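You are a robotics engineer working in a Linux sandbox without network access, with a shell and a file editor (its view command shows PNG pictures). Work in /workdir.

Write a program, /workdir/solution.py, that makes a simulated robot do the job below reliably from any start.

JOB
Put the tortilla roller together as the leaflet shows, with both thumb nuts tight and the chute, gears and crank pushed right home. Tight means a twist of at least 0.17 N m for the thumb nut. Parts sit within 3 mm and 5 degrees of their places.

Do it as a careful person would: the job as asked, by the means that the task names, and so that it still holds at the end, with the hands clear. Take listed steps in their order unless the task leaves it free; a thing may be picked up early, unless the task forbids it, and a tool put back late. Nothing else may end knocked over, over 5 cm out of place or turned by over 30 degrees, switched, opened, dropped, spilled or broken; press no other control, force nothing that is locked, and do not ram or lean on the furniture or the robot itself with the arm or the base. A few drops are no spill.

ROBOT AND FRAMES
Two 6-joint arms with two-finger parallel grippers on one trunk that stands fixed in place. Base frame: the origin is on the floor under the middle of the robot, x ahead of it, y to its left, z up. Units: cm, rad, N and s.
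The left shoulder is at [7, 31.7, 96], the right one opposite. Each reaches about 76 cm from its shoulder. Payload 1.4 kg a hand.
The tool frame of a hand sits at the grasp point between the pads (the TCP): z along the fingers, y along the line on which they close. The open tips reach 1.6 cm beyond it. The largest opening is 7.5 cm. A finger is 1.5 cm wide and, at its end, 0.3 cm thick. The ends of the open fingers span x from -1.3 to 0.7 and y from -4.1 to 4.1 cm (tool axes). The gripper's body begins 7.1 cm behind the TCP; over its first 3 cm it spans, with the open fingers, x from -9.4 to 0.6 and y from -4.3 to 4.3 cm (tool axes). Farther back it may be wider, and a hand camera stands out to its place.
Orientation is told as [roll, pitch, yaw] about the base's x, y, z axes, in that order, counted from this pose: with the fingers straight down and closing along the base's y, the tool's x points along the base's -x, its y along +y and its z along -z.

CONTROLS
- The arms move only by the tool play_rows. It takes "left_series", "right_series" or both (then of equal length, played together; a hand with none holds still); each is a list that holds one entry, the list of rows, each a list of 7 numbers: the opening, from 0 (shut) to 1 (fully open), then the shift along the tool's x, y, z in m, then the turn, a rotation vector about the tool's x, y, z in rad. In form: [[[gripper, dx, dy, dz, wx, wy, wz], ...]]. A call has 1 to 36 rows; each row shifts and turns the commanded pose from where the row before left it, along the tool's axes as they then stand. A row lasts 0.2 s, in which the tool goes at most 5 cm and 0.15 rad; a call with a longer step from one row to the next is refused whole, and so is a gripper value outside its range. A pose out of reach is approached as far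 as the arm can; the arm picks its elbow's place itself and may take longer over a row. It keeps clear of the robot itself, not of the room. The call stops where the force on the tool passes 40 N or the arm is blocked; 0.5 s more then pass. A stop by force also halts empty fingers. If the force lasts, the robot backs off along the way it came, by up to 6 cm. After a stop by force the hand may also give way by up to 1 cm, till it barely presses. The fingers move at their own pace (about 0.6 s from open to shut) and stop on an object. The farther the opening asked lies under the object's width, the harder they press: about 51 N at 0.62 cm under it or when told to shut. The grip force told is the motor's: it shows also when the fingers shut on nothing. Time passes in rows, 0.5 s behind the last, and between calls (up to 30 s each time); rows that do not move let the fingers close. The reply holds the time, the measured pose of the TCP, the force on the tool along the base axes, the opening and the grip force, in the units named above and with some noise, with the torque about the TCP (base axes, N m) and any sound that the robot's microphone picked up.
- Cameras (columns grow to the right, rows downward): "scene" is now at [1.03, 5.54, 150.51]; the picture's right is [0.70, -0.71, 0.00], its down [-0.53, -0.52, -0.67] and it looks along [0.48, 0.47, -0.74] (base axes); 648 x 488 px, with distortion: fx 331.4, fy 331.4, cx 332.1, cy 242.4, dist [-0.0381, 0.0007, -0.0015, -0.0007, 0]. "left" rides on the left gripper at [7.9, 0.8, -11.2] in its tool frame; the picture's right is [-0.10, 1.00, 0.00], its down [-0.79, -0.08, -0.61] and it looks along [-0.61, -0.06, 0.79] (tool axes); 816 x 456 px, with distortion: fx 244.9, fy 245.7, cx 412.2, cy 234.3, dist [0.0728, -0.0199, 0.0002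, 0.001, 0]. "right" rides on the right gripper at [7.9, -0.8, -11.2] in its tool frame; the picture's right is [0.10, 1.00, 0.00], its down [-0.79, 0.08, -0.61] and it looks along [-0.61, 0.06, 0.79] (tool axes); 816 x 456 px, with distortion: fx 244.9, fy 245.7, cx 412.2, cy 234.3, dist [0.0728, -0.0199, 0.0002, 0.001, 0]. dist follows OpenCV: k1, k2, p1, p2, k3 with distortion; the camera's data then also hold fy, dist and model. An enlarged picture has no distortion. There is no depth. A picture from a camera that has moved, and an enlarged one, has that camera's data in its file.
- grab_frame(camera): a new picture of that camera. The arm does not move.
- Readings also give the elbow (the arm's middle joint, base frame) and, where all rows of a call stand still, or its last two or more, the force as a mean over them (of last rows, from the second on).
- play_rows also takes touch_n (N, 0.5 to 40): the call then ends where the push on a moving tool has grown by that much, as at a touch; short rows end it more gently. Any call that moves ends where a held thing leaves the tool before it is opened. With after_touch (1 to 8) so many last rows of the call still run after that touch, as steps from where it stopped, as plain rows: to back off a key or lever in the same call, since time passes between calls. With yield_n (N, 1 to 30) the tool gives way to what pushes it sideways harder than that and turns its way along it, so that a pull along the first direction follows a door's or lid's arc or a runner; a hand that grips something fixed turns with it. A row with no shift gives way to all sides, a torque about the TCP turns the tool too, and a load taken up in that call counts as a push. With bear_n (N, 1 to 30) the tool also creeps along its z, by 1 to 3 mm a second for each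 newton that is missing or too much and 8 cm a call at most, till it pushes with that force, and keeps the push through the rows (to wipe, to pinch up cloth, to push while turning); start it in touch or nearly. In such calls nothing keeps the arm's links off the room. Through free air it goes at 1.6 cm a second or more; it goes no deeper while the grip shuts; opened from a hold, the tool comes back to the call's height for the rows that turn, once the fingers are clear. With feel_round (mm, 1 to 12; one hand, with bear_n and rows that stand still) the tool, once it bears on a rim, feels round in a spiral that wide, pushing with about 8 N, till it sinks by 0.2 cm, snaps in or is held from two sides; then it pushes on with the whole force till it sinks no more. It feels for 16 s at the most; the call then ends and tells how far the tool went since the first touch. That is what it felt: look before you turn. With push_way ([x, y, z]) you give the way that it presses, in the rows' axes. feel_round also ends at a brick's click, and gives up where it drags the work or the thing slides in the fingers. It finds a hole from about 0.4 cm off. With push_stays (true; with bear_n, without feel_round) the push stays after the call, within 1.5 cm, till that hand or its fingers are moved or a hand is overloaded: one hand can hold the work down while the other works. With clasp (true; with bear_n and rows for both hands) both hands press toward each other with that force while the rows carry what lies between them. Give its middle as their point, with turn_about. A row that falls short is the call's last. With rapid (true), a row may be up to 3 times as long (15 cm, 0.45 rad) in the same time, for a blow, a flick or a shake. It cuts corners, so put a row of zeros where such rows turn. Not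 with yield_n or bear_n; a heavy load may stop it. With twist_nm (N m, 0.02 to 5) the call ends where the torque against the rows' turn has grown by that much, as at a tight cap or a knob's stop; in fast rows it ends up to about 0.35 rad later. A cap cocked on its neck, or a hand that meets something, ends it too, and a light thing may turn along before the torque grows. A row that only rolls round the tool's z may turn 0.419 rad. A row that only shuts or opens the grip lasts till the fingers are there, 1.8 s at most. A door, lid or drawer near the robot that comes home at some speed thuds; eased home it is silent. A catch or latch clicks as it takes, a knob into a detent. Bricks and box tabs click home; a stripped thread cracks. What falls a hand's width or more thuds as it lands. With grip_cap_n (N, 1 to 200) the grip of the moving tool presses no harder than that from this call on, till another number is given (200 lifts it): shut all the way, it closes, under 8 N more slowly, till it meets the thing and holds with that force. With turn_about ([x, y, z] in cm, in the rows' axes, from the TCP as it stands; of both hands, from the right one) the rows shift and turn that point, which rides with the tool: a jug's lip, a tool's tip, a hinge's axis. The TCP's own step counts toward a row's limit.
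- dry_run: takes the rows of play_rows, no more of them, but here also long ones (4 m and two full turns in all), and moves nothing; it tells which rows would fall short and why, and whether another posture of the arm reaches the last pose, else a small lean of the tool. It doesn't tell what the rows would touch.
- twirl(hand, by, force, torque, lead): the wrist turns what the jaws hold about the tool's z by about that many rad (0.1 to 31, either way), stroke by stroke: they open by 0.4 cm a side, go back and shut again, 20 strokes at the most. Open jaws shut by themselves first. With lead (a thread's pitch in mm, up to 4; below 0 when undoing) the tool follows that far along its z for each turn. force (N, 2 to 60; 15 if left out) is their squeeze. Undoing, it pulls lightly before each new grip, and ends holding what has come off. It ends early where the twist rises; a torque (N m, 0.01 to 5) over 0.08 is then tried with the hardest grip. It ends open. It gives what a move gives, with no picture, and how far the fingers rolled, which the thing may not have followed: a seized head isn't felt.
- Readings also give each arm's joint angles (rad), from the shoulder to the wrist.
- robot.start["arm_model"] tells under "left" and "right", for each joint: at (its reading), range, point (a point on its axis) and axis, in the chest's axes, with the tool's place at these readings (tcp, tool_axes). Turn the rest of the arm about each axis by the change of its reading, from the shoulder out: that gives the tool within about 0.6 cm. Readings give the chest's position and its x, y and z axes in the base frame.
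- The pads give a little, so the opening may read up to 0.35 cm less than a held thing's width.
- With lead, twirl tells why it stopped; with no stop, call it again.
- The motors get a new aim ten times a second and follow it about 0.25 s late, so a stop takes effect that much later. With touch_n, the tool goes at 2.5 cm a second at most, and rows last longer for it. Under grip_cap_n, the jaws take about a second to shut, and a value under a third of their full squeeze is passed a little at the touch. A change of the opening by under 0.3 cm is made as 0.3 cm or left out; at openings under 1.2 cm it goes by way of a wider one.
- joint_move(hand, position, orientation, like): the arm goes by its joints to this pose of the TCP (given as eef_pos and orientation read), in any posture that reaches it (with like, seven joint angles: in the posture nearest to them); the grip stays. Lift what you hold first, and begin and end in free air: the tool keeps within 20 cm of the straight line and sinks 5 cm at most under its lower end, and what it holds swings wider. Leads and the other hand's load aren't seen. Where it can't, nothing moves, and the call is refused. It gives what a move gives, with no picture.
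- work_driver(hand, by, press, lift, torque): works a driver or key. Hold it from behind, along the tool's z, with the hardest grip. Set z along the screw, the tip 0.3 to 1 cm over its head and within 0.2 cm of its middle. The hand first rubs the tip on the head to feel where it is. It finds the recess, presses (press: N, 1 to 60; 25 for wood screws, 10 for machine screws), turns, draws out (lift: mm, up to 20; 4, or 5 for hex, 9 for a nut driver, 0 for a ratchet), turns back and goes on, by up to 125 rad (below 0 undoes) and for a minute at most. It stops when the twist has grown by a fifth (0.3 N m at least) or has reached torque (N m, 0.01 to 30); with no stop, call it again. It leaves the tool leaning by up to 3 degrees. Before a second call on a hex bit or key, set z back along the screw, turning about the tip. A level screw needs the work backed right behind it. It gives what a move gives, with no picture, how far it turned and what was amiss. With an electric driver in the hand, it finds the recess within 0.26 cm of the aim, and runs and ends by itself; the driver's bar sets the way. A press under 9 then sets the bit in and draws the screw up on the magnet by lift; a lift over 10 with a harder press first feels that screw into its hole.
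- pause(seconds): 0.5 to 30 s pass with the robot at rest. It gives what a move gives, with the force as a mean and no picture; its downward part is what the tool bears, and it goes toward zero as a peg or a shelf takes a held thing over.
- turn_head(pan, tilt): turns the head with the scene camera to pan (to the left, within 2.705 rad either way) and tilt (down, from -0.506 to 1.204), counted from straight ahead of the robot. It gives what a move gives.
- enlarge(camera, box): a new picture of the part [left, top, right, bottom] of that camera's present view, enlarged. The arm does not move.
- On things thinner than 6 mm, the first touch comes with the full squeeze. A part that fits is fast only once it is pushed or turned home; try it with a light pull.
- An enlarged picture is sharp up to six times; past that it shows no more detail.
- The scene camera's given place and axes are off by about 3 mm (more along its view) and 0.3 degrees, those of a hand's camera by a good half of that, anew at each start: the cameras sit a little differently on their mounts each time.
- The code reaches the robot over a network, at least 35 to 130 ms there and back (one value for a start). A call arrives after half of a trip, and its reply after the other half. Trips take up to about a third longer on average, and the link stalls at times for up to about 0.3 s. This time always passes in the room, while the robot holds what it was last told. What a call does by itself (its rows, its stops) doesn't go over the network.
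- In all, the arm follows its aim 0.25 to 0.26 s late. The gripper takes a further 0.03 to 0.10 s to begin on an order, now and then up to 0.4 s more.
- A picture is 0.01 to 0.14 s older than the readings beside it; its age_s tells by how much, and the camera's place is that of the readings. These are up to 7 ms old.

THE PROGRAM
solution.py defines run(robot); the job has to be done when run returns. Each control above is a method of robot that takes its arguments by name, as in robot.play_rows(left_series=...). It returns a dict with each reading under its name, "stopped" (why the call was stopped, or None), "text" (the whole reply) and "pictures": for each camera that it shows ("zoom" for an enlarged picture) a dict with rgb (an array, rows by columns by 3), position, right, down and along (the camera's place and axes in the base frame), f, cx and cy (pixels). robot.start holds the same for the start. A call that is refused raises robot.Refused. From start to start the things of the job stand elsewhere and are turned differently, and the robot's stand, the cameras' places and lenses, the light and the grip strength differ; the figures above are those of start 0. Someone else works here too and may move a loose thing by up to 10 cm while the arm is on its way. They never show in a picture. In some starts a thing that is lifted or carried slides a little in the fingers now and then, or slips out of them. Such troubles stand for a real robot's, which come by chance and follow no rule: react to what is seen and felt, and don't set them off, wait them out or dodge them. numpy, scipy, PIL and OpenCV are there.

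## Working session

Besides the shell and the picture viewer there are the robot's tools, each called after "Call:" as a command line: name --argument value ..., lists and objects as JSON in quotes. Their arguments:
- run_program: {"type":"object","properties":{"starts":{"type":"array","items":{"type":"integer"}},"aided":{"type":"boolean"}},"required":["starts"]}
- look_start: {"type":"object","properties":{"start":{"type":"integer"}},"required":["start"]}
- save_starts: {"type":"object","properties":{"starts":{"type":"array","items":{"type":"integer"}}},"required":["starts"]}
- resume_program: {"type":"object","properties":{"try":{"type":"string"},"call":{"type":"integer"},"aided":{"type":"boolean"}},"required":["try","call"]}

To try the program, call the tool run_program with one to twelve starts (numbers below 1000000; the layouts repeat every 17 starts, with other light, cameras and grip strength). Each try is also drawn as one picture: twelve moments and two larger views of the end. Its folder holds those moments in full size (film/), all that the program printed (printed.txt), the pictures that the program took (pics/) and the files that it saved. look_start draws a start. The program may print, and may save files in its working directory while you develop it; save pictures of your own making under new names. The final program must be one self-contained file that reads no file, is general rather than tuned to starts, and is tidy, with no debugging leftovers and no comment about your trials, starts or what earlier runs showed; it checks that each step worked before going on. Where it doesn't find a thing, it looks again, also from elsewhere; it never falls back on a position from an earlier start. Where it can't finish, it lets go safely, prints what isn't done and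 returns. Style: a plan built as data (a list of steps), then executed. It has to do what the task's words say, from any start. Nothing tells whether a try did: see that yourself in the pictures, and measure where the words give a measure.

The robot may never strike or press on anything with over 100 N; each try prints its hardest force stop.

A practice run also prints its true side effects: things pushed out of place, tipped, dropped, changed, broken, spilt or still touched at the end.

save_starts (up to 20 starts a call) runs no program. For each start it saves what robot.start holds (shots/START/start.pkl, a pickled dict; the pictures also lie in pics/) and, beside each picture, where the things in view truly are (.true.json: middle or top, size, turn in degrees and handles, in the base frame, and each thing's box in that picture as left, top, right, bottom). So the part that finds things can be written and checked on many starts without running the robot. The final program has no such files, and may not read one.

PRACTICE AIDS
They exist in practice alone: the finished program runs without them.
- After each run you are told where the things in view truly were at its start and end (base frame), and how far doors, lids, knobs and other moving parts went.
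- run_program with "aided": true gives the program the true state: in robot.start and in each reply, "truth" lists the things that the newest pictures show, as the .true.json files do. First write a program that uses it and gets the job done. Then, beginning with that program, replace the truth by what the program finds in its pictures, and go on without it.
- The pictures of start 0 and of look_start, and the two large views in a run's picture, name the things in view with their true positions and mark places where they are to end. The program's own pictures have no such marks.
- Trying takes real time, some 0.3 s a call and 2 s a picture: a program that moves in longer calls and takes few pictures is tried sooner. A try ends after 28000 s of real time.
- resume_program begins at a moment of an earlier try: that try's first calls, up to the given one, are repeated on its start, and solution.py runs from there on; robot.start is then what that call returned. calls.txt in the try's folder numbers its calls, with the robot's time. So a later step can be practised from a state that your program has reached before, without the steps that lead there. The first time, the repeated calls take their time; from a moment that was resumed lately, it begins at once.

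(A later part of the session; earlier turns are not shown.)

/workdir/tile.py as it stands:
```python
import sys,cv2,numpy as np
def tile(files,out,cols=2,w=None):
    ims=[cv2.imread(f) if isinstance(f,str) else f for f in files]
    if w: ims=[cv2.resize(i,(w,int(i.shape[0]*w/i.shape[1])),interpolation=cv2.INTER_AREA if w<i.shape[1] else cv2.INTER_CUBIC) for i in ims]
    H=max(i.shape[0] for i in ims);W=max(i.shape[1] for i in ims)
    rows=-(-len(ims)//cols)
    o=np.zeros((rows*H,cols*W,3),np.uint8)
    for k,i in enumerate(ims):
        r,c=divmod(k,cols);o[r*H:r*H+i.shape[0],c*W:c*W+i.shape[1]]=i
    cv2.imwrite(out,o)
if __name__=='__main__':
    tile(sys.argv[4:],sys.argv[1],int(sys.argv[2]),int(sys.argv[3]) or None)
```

```bash
cd /workdir; cat src/j_find.py
```

```text
# ---------------------------------------------------------------- finding things

TABLE_LOW, TABLE_HIGH = np.array([-46.0, -25.0]), np.array([47.0, 32.0])
TABLE_SPOTS = level(np.stack(np.meshgrid(*map(np.arange, TABLE_LOW, TABLE_HIGH, (3, 3))), -1).reshape(-1, 2), 1)
SPOT_WEIGHTS = np.where(TABLE_SPOTS[:, 1] < 20, 1, 0.2)
MACHINE_SPOTS = skin([box((-12, -10, 0), (12, 10, 14))], 6)
MAP_LOW, MAP_HIGH, MAP_SCALE = TABLE_LOW - 4, TABLE_HIGH + (9, 4), 12
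HIDING_SPOTS = np.array([(x, y, 0) for y in (14, -10) for x in (0, -28, 28)])
SEARCH_ORDER = [(LEAFLET,), (BOARD,), (CHUTE,), (HOPPER,), ROLLERS, (CRANK,), (BAR,), (GEAR,), (NUT,)]
CONVINCING = {BOARD: 0.3, NUT: 0.68, GEAR: 0.5}
TABLE_RIM = [box((-60, -40, 0), (-46, 60, 0.01)), box((47, -40, 0), (48, 60, 0.01)), box((-60, -40, 0), (60, -24.6, 0.01))]
PARKS = np.array([(swing, *folded, 0, 0) for swing in np.arange(-4, 5) * 0.3
                  for folded in ((-0.66, 2.0, 1.4), (-0.4, 1.95, 1.42), (-0.1, 1.7, 1.4), (0.24, 1.26, 1.14))])
FOLDED = np.array([0, -0.4, 1.95, 1.42, 0, 0])


def find_frame(view):
    """The frame's pose, tried at each of the largest green patches, or None."""
    green = cv2.dilate((view.paint('green') > 0.5).astype(np.uint8), np.ones((5, 5), np.uint8))
    _, _, patches, middles = cv2.connectedComponentsWithStats(green)
    fits = []
    for k in np.argsort(-patches[1:, 4])[:3] + 1:
        spot = view.on_plane(middles[k], TABLE + 5)
        for yaw in np.arctan2(spot[1], spot[0]) + np.arange(-150, -29, 10) * DEG:
            guess = shift(spot[0], spot[1], TABLE) @ turn(Z, yaw)
            fits.append(Fit(FRAME, guess, [view], leeway((4, 4, 0.1), (0.002, 0.002, 0.08)), most=250))
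    best = max(fits, key=lambda fit: fit.match * min(fit.count, 200), default=None)
    return best.pose if best and best.match > 0.35 and best.count > 60 else None


def register(room, doubt, more=np.zeros((0, 3))):
    """Corrects the scene camera's pose by what it sees of the frame. Returns the view, or None."""
    view = room.scene(np.vstack([moved(room.frame, corners((-11, -10, 0), (11, 10, 14))), more]))
    fit = Fit(FRAME, room.frame, [view], leeway(doubt, np.array([0.01, 0.01, 0.035]) * doubt), most=1200)
    if fit.match < 0.55 or fit.count < 200:
        return None
    room.head.correct(room.frame @ inverse(fit.pose))
    view.pose = room.frame @ inverse(fit.pose) @ view.pose
    return view


def locate_frame(room):
    """Finds the frame in the scene camera's picture; if it doesn't show, folds the arms away and looks around."""
    head = room.head
    for bearing in (None, 0, 0.8, -0.8, 0.4, -0.4):
        if bearing is not None:
            for arm in room.arms:
                arm.home = FOLDED
            park(room)
            head.face(np.array([55 * np.cos(bearing), 55 * np.sin(bearing), TABLE]))
        head.lens.balls = room.arm_balls()
        room.frame = find_frame(head.lens)
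        if room.frame is not None:
            room.frame[:3] = (shift(*room.frame[:2, 3], TABLE) @ turn(Z, heading(room.frame)))[:3]
            head.face(room.frame[:3, 3])
            clear_the_view(room, TABLE_SPOTS, SPOT_WEIGHTS)
            balance_colours(room, head)
            if register(room, 0.6) and register(room, 0.2):
                return
            room.frame = None
    raise Trouble('the frame is nowhere to be seen')


def hidden_by(room, arm, angles, spots):
    eye = room.head.lens.pose[:3, 3]
    centres, radii = arm.silhouette(angles, arm.opening)
    return behind_balls(spots - eye, centres - eye, radii + 1.5)


def clear_the_view(room, spots, weights):
    """Parks each arm, as folded as may be, where it hides the least of these spots. Returns which are still hidden."""
    spots = moved(room.frame, spots)
    for arm, other in (room.arms, room.arms[::-1]):
        free = PARKS[clearance(arm, PARKS, WIDEST, room.obstacles(arm), far=5) > 4]
        prices = [(weights * hidden_by(room, arm, angles, spots)).sum() + norm(angles - FOLDED - 0.6 * arm.side * np.eye(6)[0]) for angles in free]
        if len(free):
            arm.home = free[np.argmin(prices)]
            park(room, other)
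    return np.any([hidden_by(room, arm, arm.angles, spots) for arm in room.arms], axis=0)


def table_map(room, tiles):
    """Views from one place, joined into one that looks straight down on the table with the machine's axes."""
    eye = tiles[0].pose[:3, 3]
    nadir = moved(inverse(room.frame), eye)
    lens = {'f': MAP_SCALE * nadir[2], 'cx': (nadir[0] - MAP_LOW[0]) * MAP_SCALE, 'cy': (MAP_HIGH[1] - nadir[1]) * MAP_SCALE}
    columns, rows = np.meshgrid(*map(np.arange, (MAP_HIGH - MAP_LOW) * MAP_SCALE))
    points = moved(room.frame, np.stack([MAP_LOW[0] + columns / MAP_SCALE, MAP_HIGH[1] - rows / MAP_SCALE, 0 * rows], -1))
    total, weight = 0, 1e-6
    for tile in tiles:
        pixels = np.clip(tile.project(points), -9, 9999).astype(np.float32)
        inside = np.clip(np.minimum(pixels, tile.size - 1 - pixels).min(-1, keepdims=True), 0, 30)
        total, weight = total + inside * cv2.remap(tile.rgb, pixels, None, cv2.INTER_CUBIC), weight + inside
    return View({'rgb': np.uint8(total / weight), **lens}, rigid(room.frame[:3, :3] * [1, -1, -1], eye))


def map_from_head(room):
    xs, ys = np.linspace(MAP_LOW[0], MAP_HIGH[0], 4), np.linspace(MAP_LOW[1], MAP_HIGH[1], 3)
    view = table_map(room, [room.head.look(moved(room.frame, corners((x0 - 1, y0 - 1, 0), (x1 + 1, y1 + 1, 0))))
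                            for x0, x1 in zip(xs, xs[1:]) for y0, y1 in zip(ys, ys[1:])])
    view.balls = room.arm_balls()
    return view


def map_from_hand(room, spot):
    """A map of the table round this spot, as a hand's camera sees it from as steeply above as it gets."""
    arm = look_from(room, moved(room.frame, spot), lambda ways: -8 * ways[:, 2], (30, 36))
    sight(room, arm)
    tile = arm.look(moved(room.frame, spot + corners((-20, -18, 0), (20, 18, 0))))
    centres, radii = arm.balls(arm.angles, arm.opening)
    tile.rgb = tile.rgb * (1 - blots(tile, centres[radii < 2], radii[radii < 2] + 0.25))[..., None]
    return table_map(room, [tile])


def blots(view, centres, radii):
    """The pixels that these balls cover."""
    mask, depths = np.zeros(view.size[::-1], np.uint8), moved(inverse(view.pose), centres)[:, 2]
    for pixel, radius, depth in zip(view.project(centres), radii, depths):
        if depth > 2 * radius:
            cv2.circle(mask, np.int32(pixel), int(1.1 * view.focal[0] * radius / depth), 1, -1)
    return mask


def footprint(view, solids):
    """The pixels that these solids cover."""
    mask = np.zeros(view.size[::-1], np.uint8)
    for solid in solids:
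        cv2.fillConvexPoly(mask, cv2.convexHull(np.int32(np.round(view.project(skin([solid], 50 if not solid[2] else 2))))), 1)
    return mask


def unexplained(room, view):
    """The pixels of the map that show something, but not the robot, the table's rim or a thing whose place is known."""
    known = [solid for part in room.parts if part.pose is not None and part.kind is not BOARD for solid in part.solids]
    taken = footprint(view, known + placed(FRAME_SOLIDS + TABLE_RIM, room.frame) + ROBOT_SOLIDS[:1])
    if view.balls is not None:
        taken |= blots(view, *view.balls)
    return 1 - cv2.dilate(taken | cv2.dilate(np.uint8(~view.rgb.any(2)), np.ones((11, 11), np.uint8)), np.ones((5, 5), np.uint8))


def lying(kind, rests):
    """The unlike ways in which a thing can lie: each of its rests at close enough headings."""
    for rest in rests:
        same = 2 if kind in (*ROLLERS, GEAR) else 1 if kind is NUT else sum((rest @ M @ inverse(rest))[2, 2] > 0.99 for M in kind.alike)
        on_end = kind.axle is not None and abs(rest[2, :3] @ kind.axle) > 0.9
        half = 0.01 if on_end else 0.55 if kind is LEAFLET else np.pi / same
        for yaw in np.arange(-half, half, min(1.1 / min(kind.size, 16), 0.26)):
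            yield turn(Z, yaw) @ rest


def candidates(room, view, kind, rests, free):
    """The places on the map where the kind's outline meets the most edges and encloses its colour, best first."""
    shape, edges = (GEAR_BLANK, view.stencil('gold', 0.7 * MAP_SCALE)) if kind is GEAR else (kind.shape, view)
    step, cell = (2 if kind.size < 3 else 3 if kind.size < 10 else 4), 16
    span, border = cell * MAP_SCALE // step + 1, 60 * MAP_SCALE // step
    free, colour = (cv2.resize(np.float32(image), None, fx=1 / step, fy=1 / step, interpolation=cv2.INTER_AREA)
                    for image in (free, cv2.blur(view.paint(kind.colour), (7, 7))))
    maps = [np.pad(edges.edge_maps(step, paint)[:, 1:-1, 1:-1] * free, ((0, 0), (border,) * 2, (border,) * 2)) for paint in shape.paints]
    colour, found = np.pad(colour, border), []

    def windows(pixels):
        cells = np.floor((np.clip(pixels, -500, view.size + 500) + 0.5) / step).astype(int) + border - span // 2
        return [(slice(row, row + span), slice(column, column + span)) for column, row in cells]

    spots = [(x, 20) for x in (-8, 8)] if kind is LEAFLET else [(x, y) for x in range(-40, 41, cell) for y in range(-17, 16, cell)]
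    for x, y in spots:
        for pose in lying(kind, rests):
            pose = room.frame @ shift(x, y) @ pose
            outline = Outline(shape, pose, view.unbounded(), 200)
            if len(outline.points) < 10:
                continue
            score = np.mean([maps[paint][way][window] for paint, way, window in zip(outline.painted, outline.ways, windows(outline.pixels))], 0)
            score *= 0.2 + np.mean([colour[window] for window in windows(view.project(moved(pose, kind.core)))], 0)
            centre = moved(pose, kind.middle)
            for _ in range(2):
                row, column = np.unravel_index(score.argmax(), score.shape)
                there = view.on_plane(view.project(centre) + (np.array([column, row]) - span // 2) * step, centre[2])
                found.append((score[row, column], shift(*there - centre) @ pose))
                cv2.circle(score, (int(column), int(row)), 2 * MAP_SCALE // step, 0, -1)
    chosen = []
    for score, pose in sorted(found, key=lambda entry: -entry[0])[:200]:
        if sum(norm(moved(pose, kind.middle) - moved(other, kind.middle)) < 1.5 for _, other in chosen) < 3:
            chosen.append((score, pose))
    return chosen[:15]


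def set_down(room, view, kind, pose):
    """The pose that looks the same in the view, with the thing resting on the board or on the table."""
    centre = moved(pose, kind.middle)
    height = centre[2] - moved(pose, kind.skin)[:, 2].min() + room.ground(centre)
    return shift(*view.on_plane(view.project(centre), height) - centre) @ pose


def sightings(room, view, kind, rests):
    """Fits of the kind on the map with how well each convinces, best first."""
    free, found = unexplained(room, view), []
    view.blocked_by = room.sights([room.board]) + [(FRAME, room.frame)]
    for score, pose in candidates(room, view, kind, rests, free):
        pose = set_down(room, view, kind, pose)
        fit = fit_lying(kind, pose, view, (0.4, 0.4, 0.01), 0.06, 280)
        columns, rows = np.clip(view.project(moved(fit.pose, kind.core)).astype(int), 0, view.size - 1).T
        colour = np.average(cv2.blur(view.paint(kind.colour), (7, 7))[rows, columns], weights=free[rows, columns] + 0.01)
        found.append((fit.match * (0.5 + 0.5 * colour) * (min(score / 0.12, 1) * min(0.1 + 2 * free[rows, columns].mean(), 1)) ** 0.5, fit))
    return sorted(found, key=lambda entry: -entry[0])


def look_for(room, view, kinds, leniency):
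    """Gives the missing parts of these kinds, which look alike on the map, the places that convince."""
    missing = [part for part in room.parts if part.kind in kinds and part.pose is None]
    if not missing:
        return
    kind, poses = missing[0].kind, []
    rests = kind.rests if kind in room.toppled else kind.rests[:1 + (kind in (CRANK, GEAR))]
    missed = room.missed_at[kind]
    found = [(score * 0.85 ** sum(norm(moved(fit.pose, kind.middle) - spot) < 1 for spot in missed), fit.pose)
             for score, fit in sightings(room, view, kind, rests)]
    for score, pose in sorted(found, key=lambda entry: -entry[0]):
        apart = all(norm(moved(pose, kind.middle) - moved(other, kind.middle)) > 2.1 for other in poses)
        if score > leniency * 0.7 ** room.wanted[kind] * CONVINCING.get(kind, 0.57) and apart and len(poses) < len(missing):
            poses.append(pose)
    if kind in ROLLERS:
        def shade(pose):
            return np.median(view.smooth.sum(2)[footprint(view, [rod(1.7, -6, 6, at=pose @ ALONG_X)]) > 0])

        poses.sort(key=shade, reverse=True)
        if len(poses) == 1 and shade(poses[0]) < 1.07 * np.median(view.smooth.sum(2)):
            missing.reverse()
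        poses = [right_way_round(part.kind, pose, view, 0) for part, pose in zip(missing, poses)]
    for part, pose in zip(missing, poses):
        part.pose = pose


def missing_things(room):
    return [part for part in room.parts if part.pose is None and part is not room.leaflet]


def search(room, view, leniency=1.0):
    """Looks on this map for all that is missing."""
    for kinds in SEARCH_ORDER:
        look_for(room, view, kinds, leniency)
    for part in room.parts:
        if len(part.kind.grips) and part.pose is None:
            room.toppled.add(part.kind)
        elif len(part.kind.grips) and not (part.slot or part.perched):
            part.pose = set_down(room, view, part.kind, part.pose)


def confirm(room, view):
    """Forgets the places of the things that are lost, and of those that the map ought to show there and doesn't."""
    for part in room.parts:
        part.pose, part.lost = None if part.lost else part.pose, False
    for part in room.parts:
        if part.pose is not None and part.slot is None:
            view.blocked_by = room.sights([room.board, part]) + [(FRAME, room.frame)]
            fit = fit_lying(part.kind, part.pose, view, (0.2, 0.2, 0.01), 0.03, 280)
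            if fit.count > 0.5 * len(Outline(part.kind.shape, part.pose, view.unbounded(), 280).points):
                shown = fit.match > 0.8 * CONVINCING.get(part.kind, 0.57)
                part.pose, part.perched = fit.pose if shown else None, part.perched and shown


def search_from_head(room):
    """Maps the table; if something doesn't show, once more with the arms parked elsewhere."""
    hidden = clear_the_view(room, TABLE_SPOTS, SPOT_WEIGHTS)
    view = map_from_head(room)
    confirm(room, view)
    search(room, view)
    if missing_things(room):
        hidden &= clear_the_view(room, TABLE_SPOTS, SPOT_WEIGHTS * np.where(hidden, 1, 0.03))
        search(room, map_from_head(room), 0.9)
    room.unseen = TABLE_SPOTS[hidden]


def search_from_hands(room):
    """Looks for what is still missing with the hands' cameras, first where the head saw least."""
    for spot in sorted(HIDING_SPOTS, key=lambda spot: -(np.linalg.norm(room.unseen - spot, axis=1) < 14).sum()):
        if room.hands and missing_things(room):
            with contextlib.suppress(Trouble):
                search(room, map_from_hand(room, spot), 1.1)
    clear_the_view(room, MACHINE_SPOTS, 0.2)


def survey(room):
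    """Finds all loose things, or makes sure that they still lie where they did."""
    fixtures = [(part, part.pose) for part in (room.leaflet, room.board)]
    search_from_head(room)
    search_from_hands(room)
    for part, pose in fixtures:
        part.pose = pose if part.pose is None else part.pose
```

```bash
cd /workdir; cat fits.sh; grep -n -E "fit#(5[0-4][0-9]) " runs/068_start96/log.txt | cut -c1-120 | sed -n '14,45p'; grep -n -A12 "grip 3.98" runs/068_start96/log.txt | tail -14 | cut -c1-160; ls runs/068_start96/fits | sort -n | tail -30 | tr '\n' ' '
```

```text
#!/bin/bash
# fits.sh RUN[_K] cols width idx...
d=$(ls -d /workdir/runs/$(printf %03d $((10#${1%%_*})))_*$( [[ $1 == *_* ]] && echo "start${1##*_}") | head -1); c=$2; w=$3; shift 3; f=""
for i in "$@"; do if [[ $i =~ ^[0-9]+$ ]]; then f="$f $d/fits/$(printf %03d $i).jpg"; else f="$f $d/$i"; fi; done
python /workdir/tile.py /workdir/pics/v.png $c $w $f
1050:   fit#513 gear m=0.40 w=0.33 n=460 d=[-0.19  0.16  0.38] [ 0.7  0.4 -3.6] 0.0s
1051:   fit#514 gear m=0.39 w=0.29 n=457 d=[-0.15  0.1   0.31] [-1.3  1.3  4.7] 0.0s
1052:   fit#515 gear m=0.39 w=0.32 n=465 d=[-0.18  0.14  0.38] [-1.   1.1  0.4] 0.0s
1053:   fit#516 gear m=0.38 w=0.30 n=463 d=[-0.24  0.21  0.42] [-11.4   4.4   9.9] 0.0s
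1054:   fit#517 gear m=0.40 w=0.33 n=466 d=[-0.24  0.23  0.43] [-9.4  3.1  6.5] 0.0s
1055:   fit#518 gear m=0.40 w=0.33 n=473 d=[-0.24  0.23  0.42] [-9.   2.3  2.3] 0.0s
1059:   fit#519 gear m=0.84 w=0.83 n=406 d=[ 0.3   0.12 -0.25] [ 0.8 -0.8  2.4] 0.1s
1060:   fit#520 gear m=0.84 w=0.83 n=404 d=[ 0.3   0.12 -0.25] [-0.2 -0.9 -1.7] 0.0s
1061:   fit#521 gear m=0.83 w=0.83 n=401 d=[ 0.3   0.12 -0.25] [-1.3 -0.9 -5.9] 0.0s
1065:   fit#522 gear m=0.84 w=0.83 n=396 d=[-0.06  0.03 -0.02] [-0.  -0.1 -0. ] 0.1s
1066:   fit#523 gear m=0.84 w=0.83 n=402 d=[-0.06  0.03 -0.02] [-1.1 -0.1 -4.2] 0.0s
1067:   fit#524 gear m=0.84 w=0.83 n=396 d=[-0.06  0.03 -0.02] [ 1.  -0.   4.1] 0.0s
1084:   fit#525 frame m=0.81 w=0.78 n=498 d=[-0.08 -0.13  0.04] [-0.3  0.1 -0.2] 0.1s
1085:   fit#526 frame m=0.81 w=0.77 n=501 d=[-0.08 -0.13  0.04] [-0.3  0.1 -0.2] 0.0s
1086:   fit#527 other m=0.77 w=0.68 n=409 d=[ 0.01  0.03 -0.01] [ 0.4 23.4  0.1] 0.1s
1087:   fit#528 other m=0.77 w=0.68 n=409 d=[ 0.   -0.16 -0.  ] [ 0.4 23.4  0.1] 0.0s
1088:   fit#529 other m=0.77 w=0.69 n=409 d=[ 0.02  0.22 -0.02] [ 0.4 23.4  0.1] 0.0s
1089:   fit#530 other m=0.44 w=0.37 n=402 d=[ 0.08 -0.18 -0.11] [-0.1 18.9  0. ] 0.0s
1090:   fit#531 other m=0.44 w=0.36 n=403 d=[ 0.07 -0.37 -0.11] [-0.1 19.7  0.1] 0.0s
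1091:   fit#532 other m=0.44 w=0.37 n=402 d=[ 0.09 -0.   -0.13] [-0.1 19.   0. ] 0.0s
1092:   fit#533 other m=0.43 w=0.36 n=404 d=[ 0.07 -0.16 -0.11] [ 0. 34.  0.] 0.0s
1093:   fit#534 other m=0.42 w=0.36 n=401 d=[ 0.05 -0.32 -0.09] [ 0.1 33.6  0. ] 0.0s
1094:   fit#535 other m=0.43 w=0.36 n=400 d=[ 0.07  0.03 -0.11] [ 0.  33.8 -0. ] 0.0s
1095:   fit#536 other m=0.77 w=0.68 n=408 d=[ 0.01  0.03 -0.01] [ -0.1 -21.5   0.1] 0.0s
1096:   fit#537 other m=0.77 w=0.69 n=408 d=[ 0.   -0.16 -0.  ] [ -0.  -21.5   0.1] 0.0s
1097:   fit#538 other m=0.77 w=0.68 n=408 d=[ 0.02  0.21 -0.02] [ -0.1 -21.5   0.1] 0.0s
1098:   fit#539 other m=0.77 w=0.69 n=408 d=[ 0.01  0.03 -0.01] [ 0.1 -6.6  0.1] 0.0s
1099:   fit#540 other m=0.77 w=0.68 n=408 d=[ 0.   -0.16 -0.  ] [ 0.1 -6.6  0.1] 0.0s
1100:   fit#541 other m=0.77 w=0.68 n=408 d=[ 0.02  0.21 -0.02] [ 0.1 -6.5  0.1] 0.0s
1101:   fit#542 other m=0.77 w=0.69 n=408 d=[ 0.01  0.03 -0.01] [0.3 8.4 0.1] 0.0s
1102:   fit#543 other m=0.77 w=0.69 n=408 d=[ 0.   -0.16 -0.  ] [0.3 8.4 0.1] 0.0s
1103:   fit#544 other m=0.77 w=0.68 n=408 d=[ 0.02  0.21 -0.02] [0.2 8.4 0.1] 0.0s
--
1071:  grip 3.98
1072-   call559 left {} p=[43.02, 34.04, 79.18] f=[0.3, 0.3, -1.5] tq=[0.0, 0.04, 0.01] o=0.0 g=40.1 stopped in row 5 (left hand): the held thing left the tool;
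1073-   call560 left {'touch_n': 15} p=[43.61, 34.22, 78.18] f=[-1.6, 0.0, 3.6] tq=[-0.04, 0.03, -0.05] o=0.0 g=40.4 stopped in row 6 (left hand): the force on 
1074-  let go [-26.52 -10.63   2.61] [ 65.9 -56.1  80.8]
1075-   call561 left {} p=[43.76, 34.21, 78.3] f=[2.0, 0.4, 3.2] tq=[-0.1, 0.11, -0.04] o=0.27 g=0.1  
1076-   call562 left {} p=[42.2, 33.24, 80.66] f=[0.7, 0.7, -1.1] tq=[0.05, 0.02, -0.02] o=4.67 g=0.1  
1077-Setback at "put a gear on the forming roller": the gear is not held well.
1078-== put a gear on the forming roller AFTER SETBACK (call 562, t=945, real 1257)
1079-   call563 left {} p=[19.46, 39.33, 102.38] f=[-0.4, -0.4, -0.9] tq=[-0.02, 0.0, 0.0] o=4.67 g=0.1  
1080-   call564 left {} p=[14.73, 41.24, 104.47] f=[1.1, -0.4, -1.6] tq=[0.05, 0.02, 0.06] o=4.67 g=0.2  
1081-   call571 left {} p=[19.3, 39.15, 102.24] f=[-1.8, -0.6, -1.3] tq=[-0.03, 0.02, 0.02] o=4.67 g=0.1  
1082-   call572 left {} p=[48.44, 22.8, 90.88] f=[-0.4, 0.8, 0.7] tq=[0.03, 0.09, 0.03] o=7.48 g=0.0  
1083-   call573 left {} p=[48.43, 22.8, 90.88] f=[-0.4, 0.8, 0.5] tq=[0.01, 0.0, 0.04] o=7.48 g=0.1  
643.jpg 644.jpg 645.jpg 646.jpg 647.jpg 648.jpg 649.jpg 650.jpg 651.jpg 652.jpg 653.jpg 654.jpg 655.jpg 656.jpg 657.jpg 658.jpg 659.jpg 660.jpg 661.jpg 662.jpg 663.jpg 664.jpg 665.jpg 666.jpg 667.jpg 668.jpg 669.jpg 670.jpg 671.jpg 672.jpg 
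```

```bash
cd /workdir; awk '/Setback/{f=1} f' runs/068_start97/log.txt | grep -v -E "^   call" | awk '!/fit#/ || /nut/' | cut -c1-140 | awk '/fit#/{n++; if(n%8!=1) next} 1' | head -70; sed -n 95,140p src/c_models.py
```

```text
Setback at "start a thumb nut on the right stud": the left arm was stopped: stopped in row 6 (left hand): the held thing left the tool; the 
== start a thumb nut on the right stud AFTER SETBACK (call 417, t=672, real 938)
  let go [-16.92 -12.83   7.55] [  -6.3   -4.5 -125.5]
 hold nut left cost=1.4 w=2.3 p=[-16.9 -15.8   2.3] z=[-0.28 -0.12 -0.95] y=[ 0.16  0.97 -0.17]
   fit#280 nut m=0.18 w=0.14 n=418 d=[-0.64 -1.4  -0.64] [ -0.3  -1.6 -13.2] 0.1s
   fit#288 nut m=0.35 w=0.07 n=402 d=[-1.13  0.86 -0.59] [ -5.5 -19.7  10.5] 0.1s
   fit#296 nut m=0.27 w=0.16 n=470 d=[ 0.58 -0.07 -0.07] [ -1.1  -1.5 -20.2] 0.1s
   fit#304 nut m=0.22 w=0.20 n=459 d=[-0.68  0.04 -0.83] [ 6.6  2.1 -8.5] 0.1s
   fit#312 nut m=0.17 w=0.14 n=405 d=[-0.7  -1.45 -0.77] [ -0.7  -2.9 -13. ] 0.0s
   fit#320 nut m=0.27 w=0.09 n=327 d=[-0.24  0.84 -0.75] [ 1.4  1.1 10.1] 0.0s
Setback at "start a thumb nut on the right stud": the nut is not where it was.
== start a thumb nut on the right stud AFTER SETBACK (call 437, t=693, real 975)
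 hold nut left cost=13.9 w=2.3 p=[-32.9  -9.6   3. ] z=[-0.15  0.34 -0.93] y=[-0.99 -0.04  0.14]
   fit#336 nut m=0.12 w=0.03 n=379 d=[ 0.2  -0.62 -0.68] [-5.4 -0.3 -0.7] 0.1s
   fit#344 nut m=0.10 w=0.05 n=389 d=[-0.97 -0.37 -0.49] [-3.  -0.2  9.7] 0.0s
   fit#352 nut m=0.10 w=0.04 n=390 d=[-0.73 -0.31 -0.1 ] [-4.1 -0.2 -6. ] 0.0s
   fit#360 nut m=0.10 w=0.03 n=372 d=[-1.57 -0.73 -0.22] [-0.4 -1.9 -1.1] 0.0s
   fit#368 nut m=0.11 w=0.03 n=420 d=[-0.21 -0.44 -0.32] [ 7.6 -0.7  1. ] 0.0s
   fit#376 nut m=0.17 w=0.05 n=372 d=[-0.62 -0.38  0.17] [ 5.7 -7.1  4. ] 0.1s
Setback at "start a thumb nut on the right stud": the nut is not where it was.
== start a thumb nut on the right stud AFTER SETBACK (call 474, t=770, real 1069)
 hold nut left cost=11.4 w=2.3 p=[-34.6 -13.2   2.6] z=[-0.09  0.76 -0.64] y=[-0.99 -0.15 -0.05]
   fit#384 nut m=0.72 w=0.43 n=42 d=[ 0.37 -0.82  1.35] [-1.9 -0.3 -2. ] 0.1s
   fit#392 nut m=0.34 w=0.27 n=105 d=[-0.19 -0.11  0.21] [ 3.6  0.5 -9.7] 0.0s
   fit#400 nut m=0.28 w=0.21 n=282 d=[-0.1   0.67 -0.81] [  3.7  -0.  -12.9] 0.0s
Setback at "start a thumb nut on the right stud": the nut is not where it was.
== start a thumb nut on the right stud AFTER SETBACK (call 492, t=796, real 1104)
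Setback at "start a thumb nut on the right stud": no nut is to be seen.
== end (call 538, t=888, real 1213)
{'turn_head': 1, 'n_turn_head': 1, 'grab_frame': 2, 'n_grab_frame': 2, 'play_rows': 706, 'n_play_rows': 336, 'enlarge': 206, 'n_enlarge': 20
        for y in (-4, -2.5, -1):
            ways += grips((x, y, 3.55 + 0.33 * y), X, -Z, 0.3, (0.55, 0.3), cost=-0.1 * y)
    return Kind('chute', 'any', shape, solids, ways, [UPRIGHT])


def square_end(end):
    """The chamfered square at the left end of a roller."""
    rings = [level(rectangle(-half, half, -half, half), x) for half, x in ((0.295, -end), (0.425, 0.14 - end), (0.425, -8.6))]
    return [loft(rings, at=ALONG_X), lathe([(0.6, -8.6), (0.6, -6.7)], 24, at=ALONG_X)]


def roller(name, right_end, square_right):
    solids = [lathe([(1.87, -6.7), (2.0, -6.57), (2.0, 6.57), (1.87, 6.7)], 48, at=ALONG_X), *square_end(LEFT_END)]
    if square_right:
        solids += [(moved(turn(Z, np.pi), solid[0]), *solid[1:]) for solid in square_end(right_end)]
    else:
        solids.append(lathe([(0.6, 6.7), (0.6, right_end)], 24, at=ALONG_X))
    bulk = [rod(2.0, -6.7, 6.7, at=ALONG_X), rod(0.55, -LEFT_END, right_end, at=ALONG_X)]
    ways = grips((0, 0, 0), Y, -Z, 4.0, (1.0, 0.6), range(-50, 51, 10))
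    ways += [way for x in (-7.9, 7.9) for way in grips((x, 0, 0), Y, -Z, 1.2, (0.9,), range(-40, 41, 10), 10)]
    return Kind(name, 'pale', Shape(*solids), bulk, ways, [UPRIGHT], spins(X, 36), X)


def bar():
    pegs = [((-0.8, y - 0.6, 0), (0.8, y + 0.6, 1)) for y in (-AXLE_Y, AXLE_Y)]
    shape = Shape(prism(rectangle(-0.9, 0.9, -4, 4), 1, 2, [circle(0.34, 20)]),
                  *[block(*peg, paint='brass') for peg in pegs], paint='green')
    solids = [box((-0.9, -4, 1), (0.9, 4, 2))] + [box(*peg) for peg in pegs]
    ways = grips((0, 0, 1.55), X, -Z, 1.8, (0.5, 0.3), FULL_TURN) + grips((0, 1.5, 1.55), X, -Z, 1.8, (0.5, 0.3, 0.1), FULL_TURN, 0.2)
    ways += grips((0, 3, 1.55), X, -Z, 1.8, (0.5,), FULL_TURN, 2) + grips((0, 0, 1.5), Z, X, 1.0, (0.2,), range(-30, 31, 10), 2)
    return Kind('bar', 'green', shape, solids, ways, [UPRIGHT, turn(Y, np.pi / 2), turn(Y, np.pi)], spins(Z, 2))


def nut():
    knurl = prism(circle(np.tile([1.228, 1.189], 18), 36), 0.48, 1.6, [circle(0.322, 16)], crease=60)
    shape = Shape(knurl, lathe([(0.83, 0), (0.83, 0.48)], paint='brass'))
    ways = grips((0, 0, 1.05), Y, -Z, 2.3, (0.6, 0.4), range(-175, 180, 5))
    return Kind('nut', 'any', shape, [rod(1.15, 0, 1.6)], ways, [UPRIGHT, turn(X, np.pi), turn(X, np.pi / 2)], spins(Z, 18), Z)


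def gear():
    angles = (np.arange(28)[:, None] + 0.14 + np.array([-0.37, -0.14, 0.14, 0.37])).ravel() * TOOTH
    teeth = np.stack([np.cos(angles), np.sin(angles)], 1) * np.tile([1.95, 2.24, 2.24, 1.95], 28)[:, None]
    shape = Shape(prism(teeth, -0.8, 0.8, [rectangle(-0.475, 0.475, -0.475, 0.475)], at=ALONG_X), paint='brass')
    ways = grips((0, 0, 1.3), X, -Z, 1.6, (0.7, 0.45), (0,)) + grips((0, 0, 0), Y, -Z, 4.0, (0.6,), range(0, 91, 10), 0.6)
    ways += grips((0.45, 0, 0), Y, -Z, 4.0, (0.6, 0.3), range(-30, 91, 10), 0.8)
```

```bash
cd /workdir; ls runs/068_start96/map* runs/068_start97/map*; python tile.py pics/v.png 3 520 runs/068_start96/fits/{519,545,587}.jpg runs/068_start97/fits/{280,336,384}.jpg
```

```text
runs/068_start96/map13.jpg
runs/068_start96/map541.jpg
runs/068_start96/map570.jpg
runs/068_start96/map586.jpg
runs/068_start96/map593.jpg
runs/068_start96/map608.jpg
runs/068_start96/map615.jpg
runs/068_start96/map619.jpg
runs/068_start96/map623.jpg
runs/068_start96/map628.jpg
runs/068_start96/map632.jpg
runs/068_start96/map637.jpg
runs/068_start96/map642.jpg
runs/068_start97/map13.jpg
runs/068_start97/map270.jpg
runs/068_start97/map427.jpg
runs/068_start97/map434.jpg
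runs/068_start97/map445.jpg
runs/068_start97/map451.jpg
runs/068_start97/map455.jpg
runs/068_start97/map460.jpg
runs/068_start97/map465.jpg
runs/068_start97/map469.jpg
runs/068_start97/map482.jpg
runs/068_start97/map488.jpg
runs/068_start97/map500.jpg
runs/068_start97/map506.jpg
runs/068_start97/map511.jpg
runs/068_start97/map516.jpg
runs/068_start97/map521.jpg
runs/068_start97/map525.jpg
runs/068_start97/map530.jpg
runs/068_start97/map536.jpg
```

View /workdir/pics/v.png

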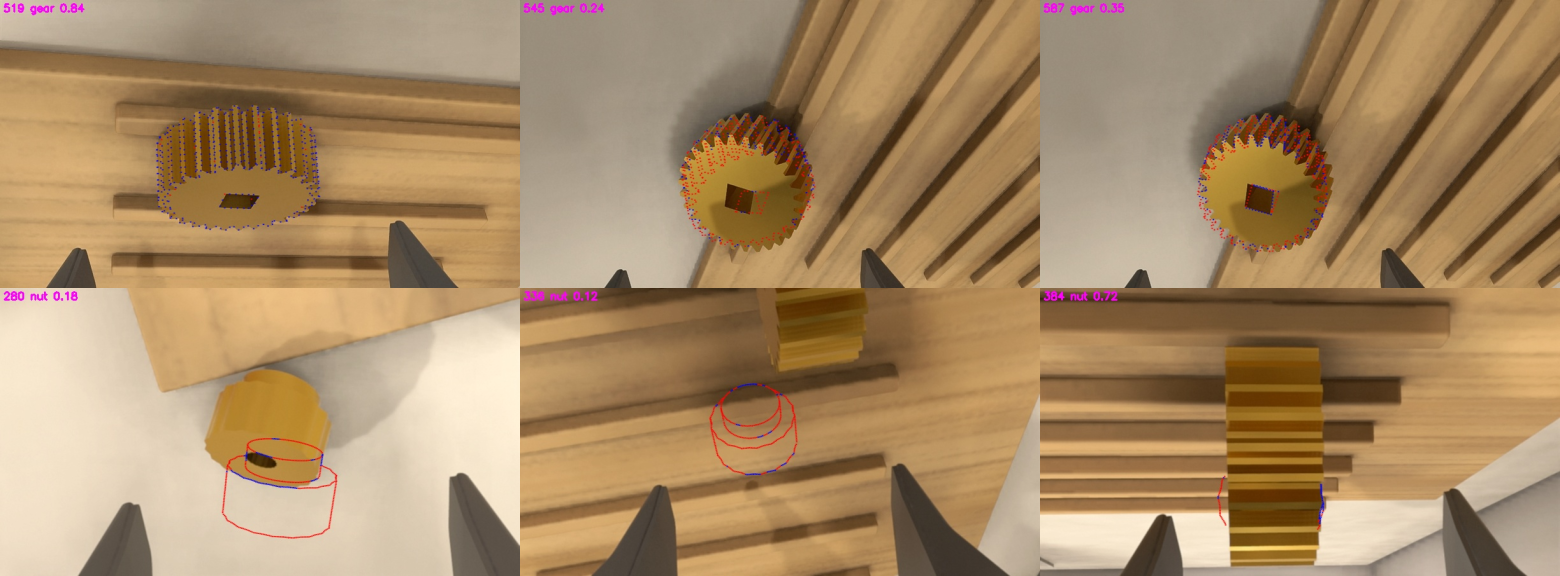

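```bash
cd /workdir; cat src/d_vision.py; sed -n 1,50p src/c_models.py
```

```text
# ---------------------------------------------------------------- fitting shapes to pictures

def camera_pose(picture):
    u, _, v = np.linalg.svd(np.array([picture['right'], picture['down'], picture['along']], float).T)
    return rigid(u @ v, picture['position'])


def behind_balls(spots, centres, radii):
    """Which spots the balls hide from the origin."""
    ranges = np.linalg.norm(spots, axis=1, keepdims=True)
    along = spots / ranges @ centres.T
    return (((centres ** 2).sum(1) - along ** 2 < radii ** 2) & (along < ranges) & (along > 0)).any(1)


class View:
    """A picture without distortion or colour cast, its camera's pose, and the (shape, pose) pairs and balls that may block it."""

    def __init__(self, picture, pose=None, blocked_by=(), gains=1):
        self.pose = camera_pose(picture) if pose is None else pose
        self.blocked_by, self.balls = list(blocked_by), None
        self.focal = np.array([picture['f'], picture.get('fy', picture['f'])], float)
        self.centre = np.array([picture['cx'], picture['cy']], float)
        rgb = np.ascontiguousarray(picture['rgb'] * gains + 0.5, np.uint8)
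        if 'dist' in picture:
            K = np.array([[self.focal[0], 0, self.centre[0]], [0, self.focal[1], self.centre[1]], [0, 0, 1]])
            maps = cv2.initUndistortRectifyMap(K, np.array(picture['dist'], float), None, K, rgb.shape[1::-1], cv2.CV_32FC1)
            rgb = cv2.remap(rgb, *maps, cv2.INTER_CUBIC, borderMode=cv2.BORDER_REPLICATE)
        self.rgb = rgb
        self.size = np.array(rgb.shape[1::-1])
        self.smooth = cv2.GaussianBlur(rgb.astype(np.float32), (0, 0), 0.7)
        opponents = np.float32([[0.5, 0.5, 0.5], [1.3, -1.3, 0], [0.6, 0.6, -1.2]])
        self.tones = cv2.transform(np.sqrt(self.smooth + 8) * 22, opponents)
        self.slopes, self.paints = {}, {}

    def paint(self, name):
        """How far each pixel has this paint's colour, from 0 to 1."""
        if name not in self.paints:
            red, green, blue = cv2.split(cv2.GaussianBlur(self.smooth, (0, 0), 0.7) + 4)
            greenness, warmth = (green - red) / (green + red), (red - blue) / (red + blue)
            share = {'green': (greenness - 0.05) / 0.07, 'brass': (warmth - 0.25) / 0.12, 'gold': (warmth - 0.48) / 0.12,
                     'pale': np.minimum((0.35 - warmth) / 0.1, (0.1 - greenness) / 0.05), 'any': np.ones_like(red)}[name]
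            self.paints[name] = np.clip(share, 0, 1)
        return self.paints[name]

    def pixels(self, spots):
        return spots[..., :2] / np.maximum(spots[..., 2:], 0.1) * self.focal + self.centre

    def project(self, points):
        return self.pixels(moved(inverse(self.pose), points))

    def on_plane(self, pixels, height):
        flat = (np.asarray(pixels, float) - self.centre) / self.focal
        rays = np.concatenate([flat, np.ones_like(flat[..., :1])], -1) @ self.pose[:3, :3].T
        return self.pose[:3, 3] + rays * (height - self.pose[2, 3]) / rays[..., 2:]

    def shows(self, pixels, border=0):
        return ((pixels >= border) & (pixels <= self.size - 1 - border)).all(-1)

    def gains_for(self, points, colour):
        """The gains for red, green and blue that give most of these points this colour."""
        pixels = self.project(points)
        columns, rows = pixels[self.shows(pixels)].astype(int).T
        seen = self.smooth[rows, columns] + 4
        gains = np.median(colour / seen * seen.mean(1, keepdims=True), 0) if len(seen) > 30 else np.ones(3)
        return np.maximum(gains / gains.max(), 0.7)

    def unbounded(self):
        """The same view with nothing in the way."""
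        view = copy.copy(self)
        view.blocked_by, view.balls = [], None
        return view

    def stencil(self, paint, size):
        """The same view, showing nothing but the patches of this paint, with gaps of `size` pixels closed."""
        view, disc = copy.copy(self), cv2.getStructuringElement(cv2.MORPH_ELLIPSE, (int(size) | 1,) * 2)
        patches = cv2.morphologyEx(self.paint(paint), cv2.MORPH_CLOSE, disc)
        view.tones, view.slopes = cv2.merge([cv2.GaussianBlur(patches, (0, 0), size / 8) * 60] * 3), {}
        return view

    def edge_maps(self, step, paint):
        """How clearly an edge of this paint runs through each pixel, for eight directions, at one pixel in `step`."""
        if (step, paint) not in self.slopes:
            small, painted = (cv2.resize(image, None, fx=1 / step, fy=1 / step, interpolation=cv2.INTER_AREA)
                              for image in (self.tones, self.paint(paint)))
            gx, gy = (cv2.Sobel(small, cv2.CV_32F, *way, scale=1 / 8) for way in ((1, 0), (0, 1)))
            xx, yy, xy = (gx * gx).sum(2), (gy * gy).sum(2), (gx * gy).sum(2)
            size = np.sqrt(xx + yy) + 1e-6
            strength = size ** 2 / (size ** 2 + 7 ** 2) * cv2.dilate(painted, np.ones((3, 3), np.uint8))
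            maps = [strength * np.maximum(((xx - yy) * np.cos(a) + 2 * xy * np.sin(a)) / size ** 2, 0) ** 3
                    for a in np.arange(8) * np.pi / 4]
            maps = [cv2.GaussianBlur(m, (0, 0), 0.8) - cv2.GaussianBlur(m, (0, 0), 5) for m in np.float32(maps)]
            self.slopes[step, paint] = np.pad(np.array(maps), ((0, 0), (1, 1), (1, 1)))
        return self.slopes[step, paint]


class Outline:
    """The visible edge spots of a shape in one view, and the picture's edges near them."""

    def __init__(self, shape, pose, view, most=700):
        self.view, self.paints, self.to_camera = view, shape.paints, inverse(view.pose)
        M = self.to_camera @ pose
        edges, share = shape.edge_spots(M, view, most)
        spots = moved(M, shape.on_edges(edges, share)[0])
        clear = ~shape.hides(M, spots)
        for other, place in view.blocked_by:
            clear[clear] = ~other.hides(self.to_camera @ place, spots[clear])
        if view.balls is not None:
            clear &= ~behind_balls(spots, moved(self.to_camera, view.balls[0]), view.balls[1])
        self.edges, self.share = edges[clear], share[clear]
        self.painted = shape.painted[self.edges]
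        self.points, ways = shape.on_edges(self.edges, self.share)
        self.pixels = self.at(pose)
        along = view.pixels(moved(M, self.points + ways * 0.01)) - self.pixels
        self.along = along / np.maximum(np.linalg.norm(along, axis=1, keepdims=True), 1e-12)
        self.across = self.along[:, ::-1] * [1, -1]
        self.ways = np.round(np.arctan2(self.across[:, 1], self.across[:, 0]) * 8 / np.pi).astype(int) % 8

    def at(self, pose):
        return self.view.pixels(moved(self.to_camera @ pose, self.points))

    def agreement(self, pixels, step):
        """The mean edge strength under the spots, for a stack of places of them."""
        cell = np.floor((pixels + 0.5) / step).astype(int) + 1
        total = 0
        for k, paint in enumerate(self.paints):
            maps, own = self.view.edge_maps(step, paint), self.painted == k
            columns, rows = np.clip(cell[..., own, 0], 0, maps.shape[2] - 1), np.clip(cell[..., own, 1], 0, maps.shape[1] - 1)
            total = total + maps[self.ways[own], rows, columns].sum(-1)
        return total / max(len(self.ways), 1)

    def search(self, reach):
        """Finds the strongest few edges across each spot."""
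        steps = np.arange(-reach - 2, reach + 3, dtype=np.float32)
        line = self.pixels[:, None] + self.across[:, None] * steps[:, None]
        profile = sum(cv2.remap(self.view.tones, np.float32(line + self.along[:, None] * k), None, cv2.INTER_LINEAR,
                                borderMode=cv2.BORDER_REPLICATE) for k in (-3, -1.5, 0, 1.5, 3)) / 5
        slope = np.linalg.norm(profile[:, 2:] - profile[:, :-2], axis=2) / 2
        before, here, after = slope[:, :-2], slope[:, 1:-1], slope[:, 2:]
        painted = np.choose(self.painted[:, None], [cv2.remap(self.view.paint(name), np.float32(line), None, cv2.INTER_LINEAR)
                                                    for name in self.paints])
        peaks = np.where((here > before) & (here >= after) & (here > 2.5), here, 0) * np.maximum(painted[:, :-4], painted[:, 4:])
        places = steps[2:-2] + 0.5 * (before - after) / np.minimum(before - 2 * here + after, -1e-6)
        best = np.argsort(-peaks, axis=1)[:, :4]
        peaks = np.take_along_axis(peaks, best, 1)
        self.offsets = np.where(peaks > 0, np.take_along_axis(places, best, 1), 1e3)
        self.strengths = peaks ** 2 / (peaks ** 2 + 7 ** 2) * np.sqrt(peaks / np.maximum(peaks[:, :1], 1e-6))

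    def support(self):
        """How strong an edge runs right through each spot, from 0 to 1."""
        self.search(3)
        return (self.strengths * np.exp(-0.5 * (self.offsets / 0.9) ** 2)).max(1)

    def slide(self, pose):
        return ((self.at(pose) - self.pixels) * self.across).sum(1)

    def pull(self, slide, blur):
        """How far each spot should slide to meet its edge, and how surely."""
        apart = self.offsets - slide[:, None]
        likely = self.strengths * np.exp(-0.5 * (apart / blur) ** 2)
        total = likely.sum(1) + 1e-9
        return (likely * apart).sum(1) / total, total / (total + 0.1)


def leeway(shifts, turns, axes=None):
    """The twists (columns, one sigma each) by which a pose may be wrong, along the given axes."""
    axes = np.eye(3) if axes is None else axes[:3, :3]
    return np.block([[axes * np.broadcast_to(shifts, 3), np.zeros((3, 3))],
                     [np.zeros((3, 3)), axes * np.broadcast_to(turns, 3)]])


class Fit:
    """The pose of a shape that best meets the edges in the views, starting from a guess.
    `match` is the share of its outline that is met, `weakest` that share in the direction where it is least."""

    def __init__(self, shape, guess, views, doubt, reach=None, pivot=None, most=700, start=0):
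        self.shape, self.guess, self.views, self.doubt, self.most = shape, guess, views, doubt, most
        self.pivot = moved(guess, (shape.low + shape.high) / 2) if pivot is None else pivot
        self.state, self.firmness = np.zeros(doubt.shape[1]) + start, np.eye(doubt.shape[1])
        self.match, self.weakest, self.count = 0.0, 0.0, 0
        if reach is None:
            scale = max(view.focal[0] / norm(view.pose[:3, 3] - self.pivot) for view in views)
            reach = 3 * scale * max(np.linalg.norm(doubt[:3], 2), np.linalg.norm(doubt[3:], 2) * norm(shape.high - shape.low) / 4)
        for step, needed, span in ((8, 70, 200), (4, 24, 70), (2, 7, 16)):
            if reach > needed:
                self.sweep(min(reach, span), step)
                reach = 2.5 * step
        for span, blurs in ((10, (5, 4, 3)), (6, (2.5, 2, 1.5)), (3, (1.2, 1, 0.8))):
            if span <= max(reach, 3) * 2:
                self.settle(span, blurs)
        self.pose = self.pose_at(self.state)
        self.spread = doubt @ np.linalg.inv(self.firmness) @ doubt.T

    def pose_at(self, state):
        return nudge(self.doubt @ state, self.pivot) @ self.guess

    def outlines(self, most):
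        found = [Outline(self.shape, self.pose_at(self.state), view, most) for view in self.views]
        return [outline for outline in found if len(outline.points) >= 8]

    def nudged(self):
        return [self.pose_at(self.state + step) for step in np.eye(len(self.state)) * 1e-3]

    def sweep(self, reach, step):
        """Tries the three ways in which the doubt moves the outline most, on a grid."""
        outlines = self.outlines(250)
        if not outlines:
            return
        rates = [np.stack([o.at(pose) - o.pixels for pose in self.nudged()], -1) * 1e3 for o in outlines]
        stacked = np.concatenate(rates).reshape(-1, len(self.state))
        _, sizes, ways = np.linalg.svd(stacked, full_matrices=False)
        sizes = sizes[:3] / np.sqrt(len(stacked) / 2)
        spans = [np.arange(-n, n + 1) * step / size for size in sizes for n in [int(min(reach, 3.5 * size) / step)]]
        grid = np.stack(np.meshgrid(*spans), -1).reshape(-1, len(spans))
        states = grid[(grid ** 2).sum(1) < 14] @ ways[:len(spans)]
        score = sum(o.agreement(o.pixels + np.einsum('nak,gk->gna', rate, states, optimize=True), step) * len(o.points)
                    for o, rate in zip(outlines, rates))
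        self.state = self.state + states[np.argmax(score * np.exp(-0.02 * ((states + self.state) ** 2).sum(1)))]

    def settle(self, span, blurs):
        outlines = self.outlines(self.most)
        self.count = sum(len(o.points) for o in outlines)
        if not outlines:
            return
        for outline in outlines:
            outline.search(span)
        rates = np.concatenate([np.stack([o.slide(pose) for pose in self.nudged()], 1) * 1e3 for o in outlines])
        worth = np.concatenate([np.full(len(o.points), min(0.4, 120 / len(o.points))) for o in outlines])
        for blur in np.repeat(blurs, 3):
            pose = self.pose_at(self.state)
            pull, sure = (np.concatenate(x) for x in zip(*(o.pull(o.slide(pose), blur) for o in outlines)))
            weighted = rates.T * sure * worth / max(blur / 2, 0.6) ** 2
            self.firmness = weighted @ rates + np.eye(len(self.state))
            self.state = self.state + 1.3 * np.linalg.solve(self.firmness, weighted @ pull - self.state)
        across = np.concatenate([o.across for o in outlines])
        self.match = float(sure.mean())
        self.weakest = np.linalg.eigvals(np.linalg.solve(across.T @ across + np.eye(2), across.T * sure @ across)).real.min()


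# ---------------------------------------------------------------- the machine and its parts
# The machine's axes: origin on the table between the studs, x to the crank's side, y to the back, z up.

TABLE, BOARD_TOP, TABLE_COLOUR = 74.0, 0.8, np.array([199, 183, 157])
BASE_TOP, AXLE_HEIGHT, WALL_TOP, STUD_TOP = 1.2, 9.5, 11.2, 13.4
WALL_X, STUD_X, AXLE_Y, ROD_Y, ROD_Z = 7.7, 7.8, 2.1, 5.42, 10.0
LEFT_END, RIGHT_END = 10.6, 11.0
TOOTH, RIDGE, FINGER_END = 2 * np.pi / 28, 2 * np.pi / 18, 1.55


def mirrored(half):
    half = np.array(half, float)
    return np.vstack([half, half[::-1] * [-1, 1]])


def spins(axis, count):
    return [turn(axis, 2 * np.pi * k / count) for k in range(count)]


def frame_shape():
    wall = mirrored([(7.2, BASE_TOP), (6.41, 10.8), (6.0, WALL_TOP), (AXLE_Y + 0.79, WALL_TOP), (AXLE_Y + 0.645, 10.82),
                     *circle(0.645, 9, (AXLE_Y, 9.51), 0, -np.pi), (AXLE_Y - 0.645, 10.82), (AXLE_Y - 0.79, WALL_TOP)])
    window = np.vstack([circle(1.61, 9, (k * 2.17, 4.58), -k * np.pi / 2, np.pi) for k in (1, -1)])
    bends = [(8.21, 9.22), (-8.21, 9.22), (-8.21, -9.22), (8.21, -9.22)]
    rings = [level(np.vstack([circle(radius, 4, centre, k * np.pi / 2, np.pi / 2) for k, centre in enumerate(bends)]), z)
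             for radius, z in ((0.19, 0.06), (0.27, 0.25), (0.27, 0.93), (0.19, 1.12), (0.02, BASE_TOP))]
    solids = [loft(rings, crease=180), block((-6.9, 6.2, BASE_TOP), (6.9, 6.78, 2.35))]
    for k in (-1, 1):
        solids += [prism(wall, k * WALL_X - 0.8, k * WALL_X + 0.8, [window], at=ALONG_X),
                   lathe([(0.39, -6.9), (0.39, 6.9)], 16, (k * ROD_Y, ROD_Z), at=ALONG_X, paint='any'),
                   lathe([(0.27, WALL_TOP), (0.27, 13.25), (0.17, STUD_TOP)], 16, (k * STUD_X, 0), crease=180, paint='any')]
        solids += [lathe([(0.54, BASE_TOP), (0.38, 1.4)], 16, (k * 6.0, y), crease=180) for y in (-8.4, 8.4)]
    return Shape(*solids, paint='green')


def frame_solids():
    solids = [box((-8.5, -9.5, 0), (8.5, 9.5, BASE_TOP)), box((-6.9, 6.2, 0), (6.9, 6.8, 2.4))]
    for k in (-1, 1):
        x = k * WALL_X
        solids += [box((x - 0.8, -7.19, 0), (x + 0.8, 7.19, 5)), box((x - 0.8, -6.9, 5), (x + 0.8, 6.9, 8.9)),
                   box((x - 0.8, -6.55, 8.9), (x + 0.8, 6.55, WALL_TOP)),
                   rod(0.4, -6.9, 6.9, (k * ROD_Y, ROD_Z), ALONG_X), rod(0.3, WALL_TOP, STUD_TOP, (k * STUD_X, 0))]
    return solids


def grips(point, closing, approach, width, depths, tilts=range(-70, 71, 10), cost=0.0):
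    """Ways to pinch a point: (the tool's pose, the width held, how poor a hold it is)."""
    found = []
```

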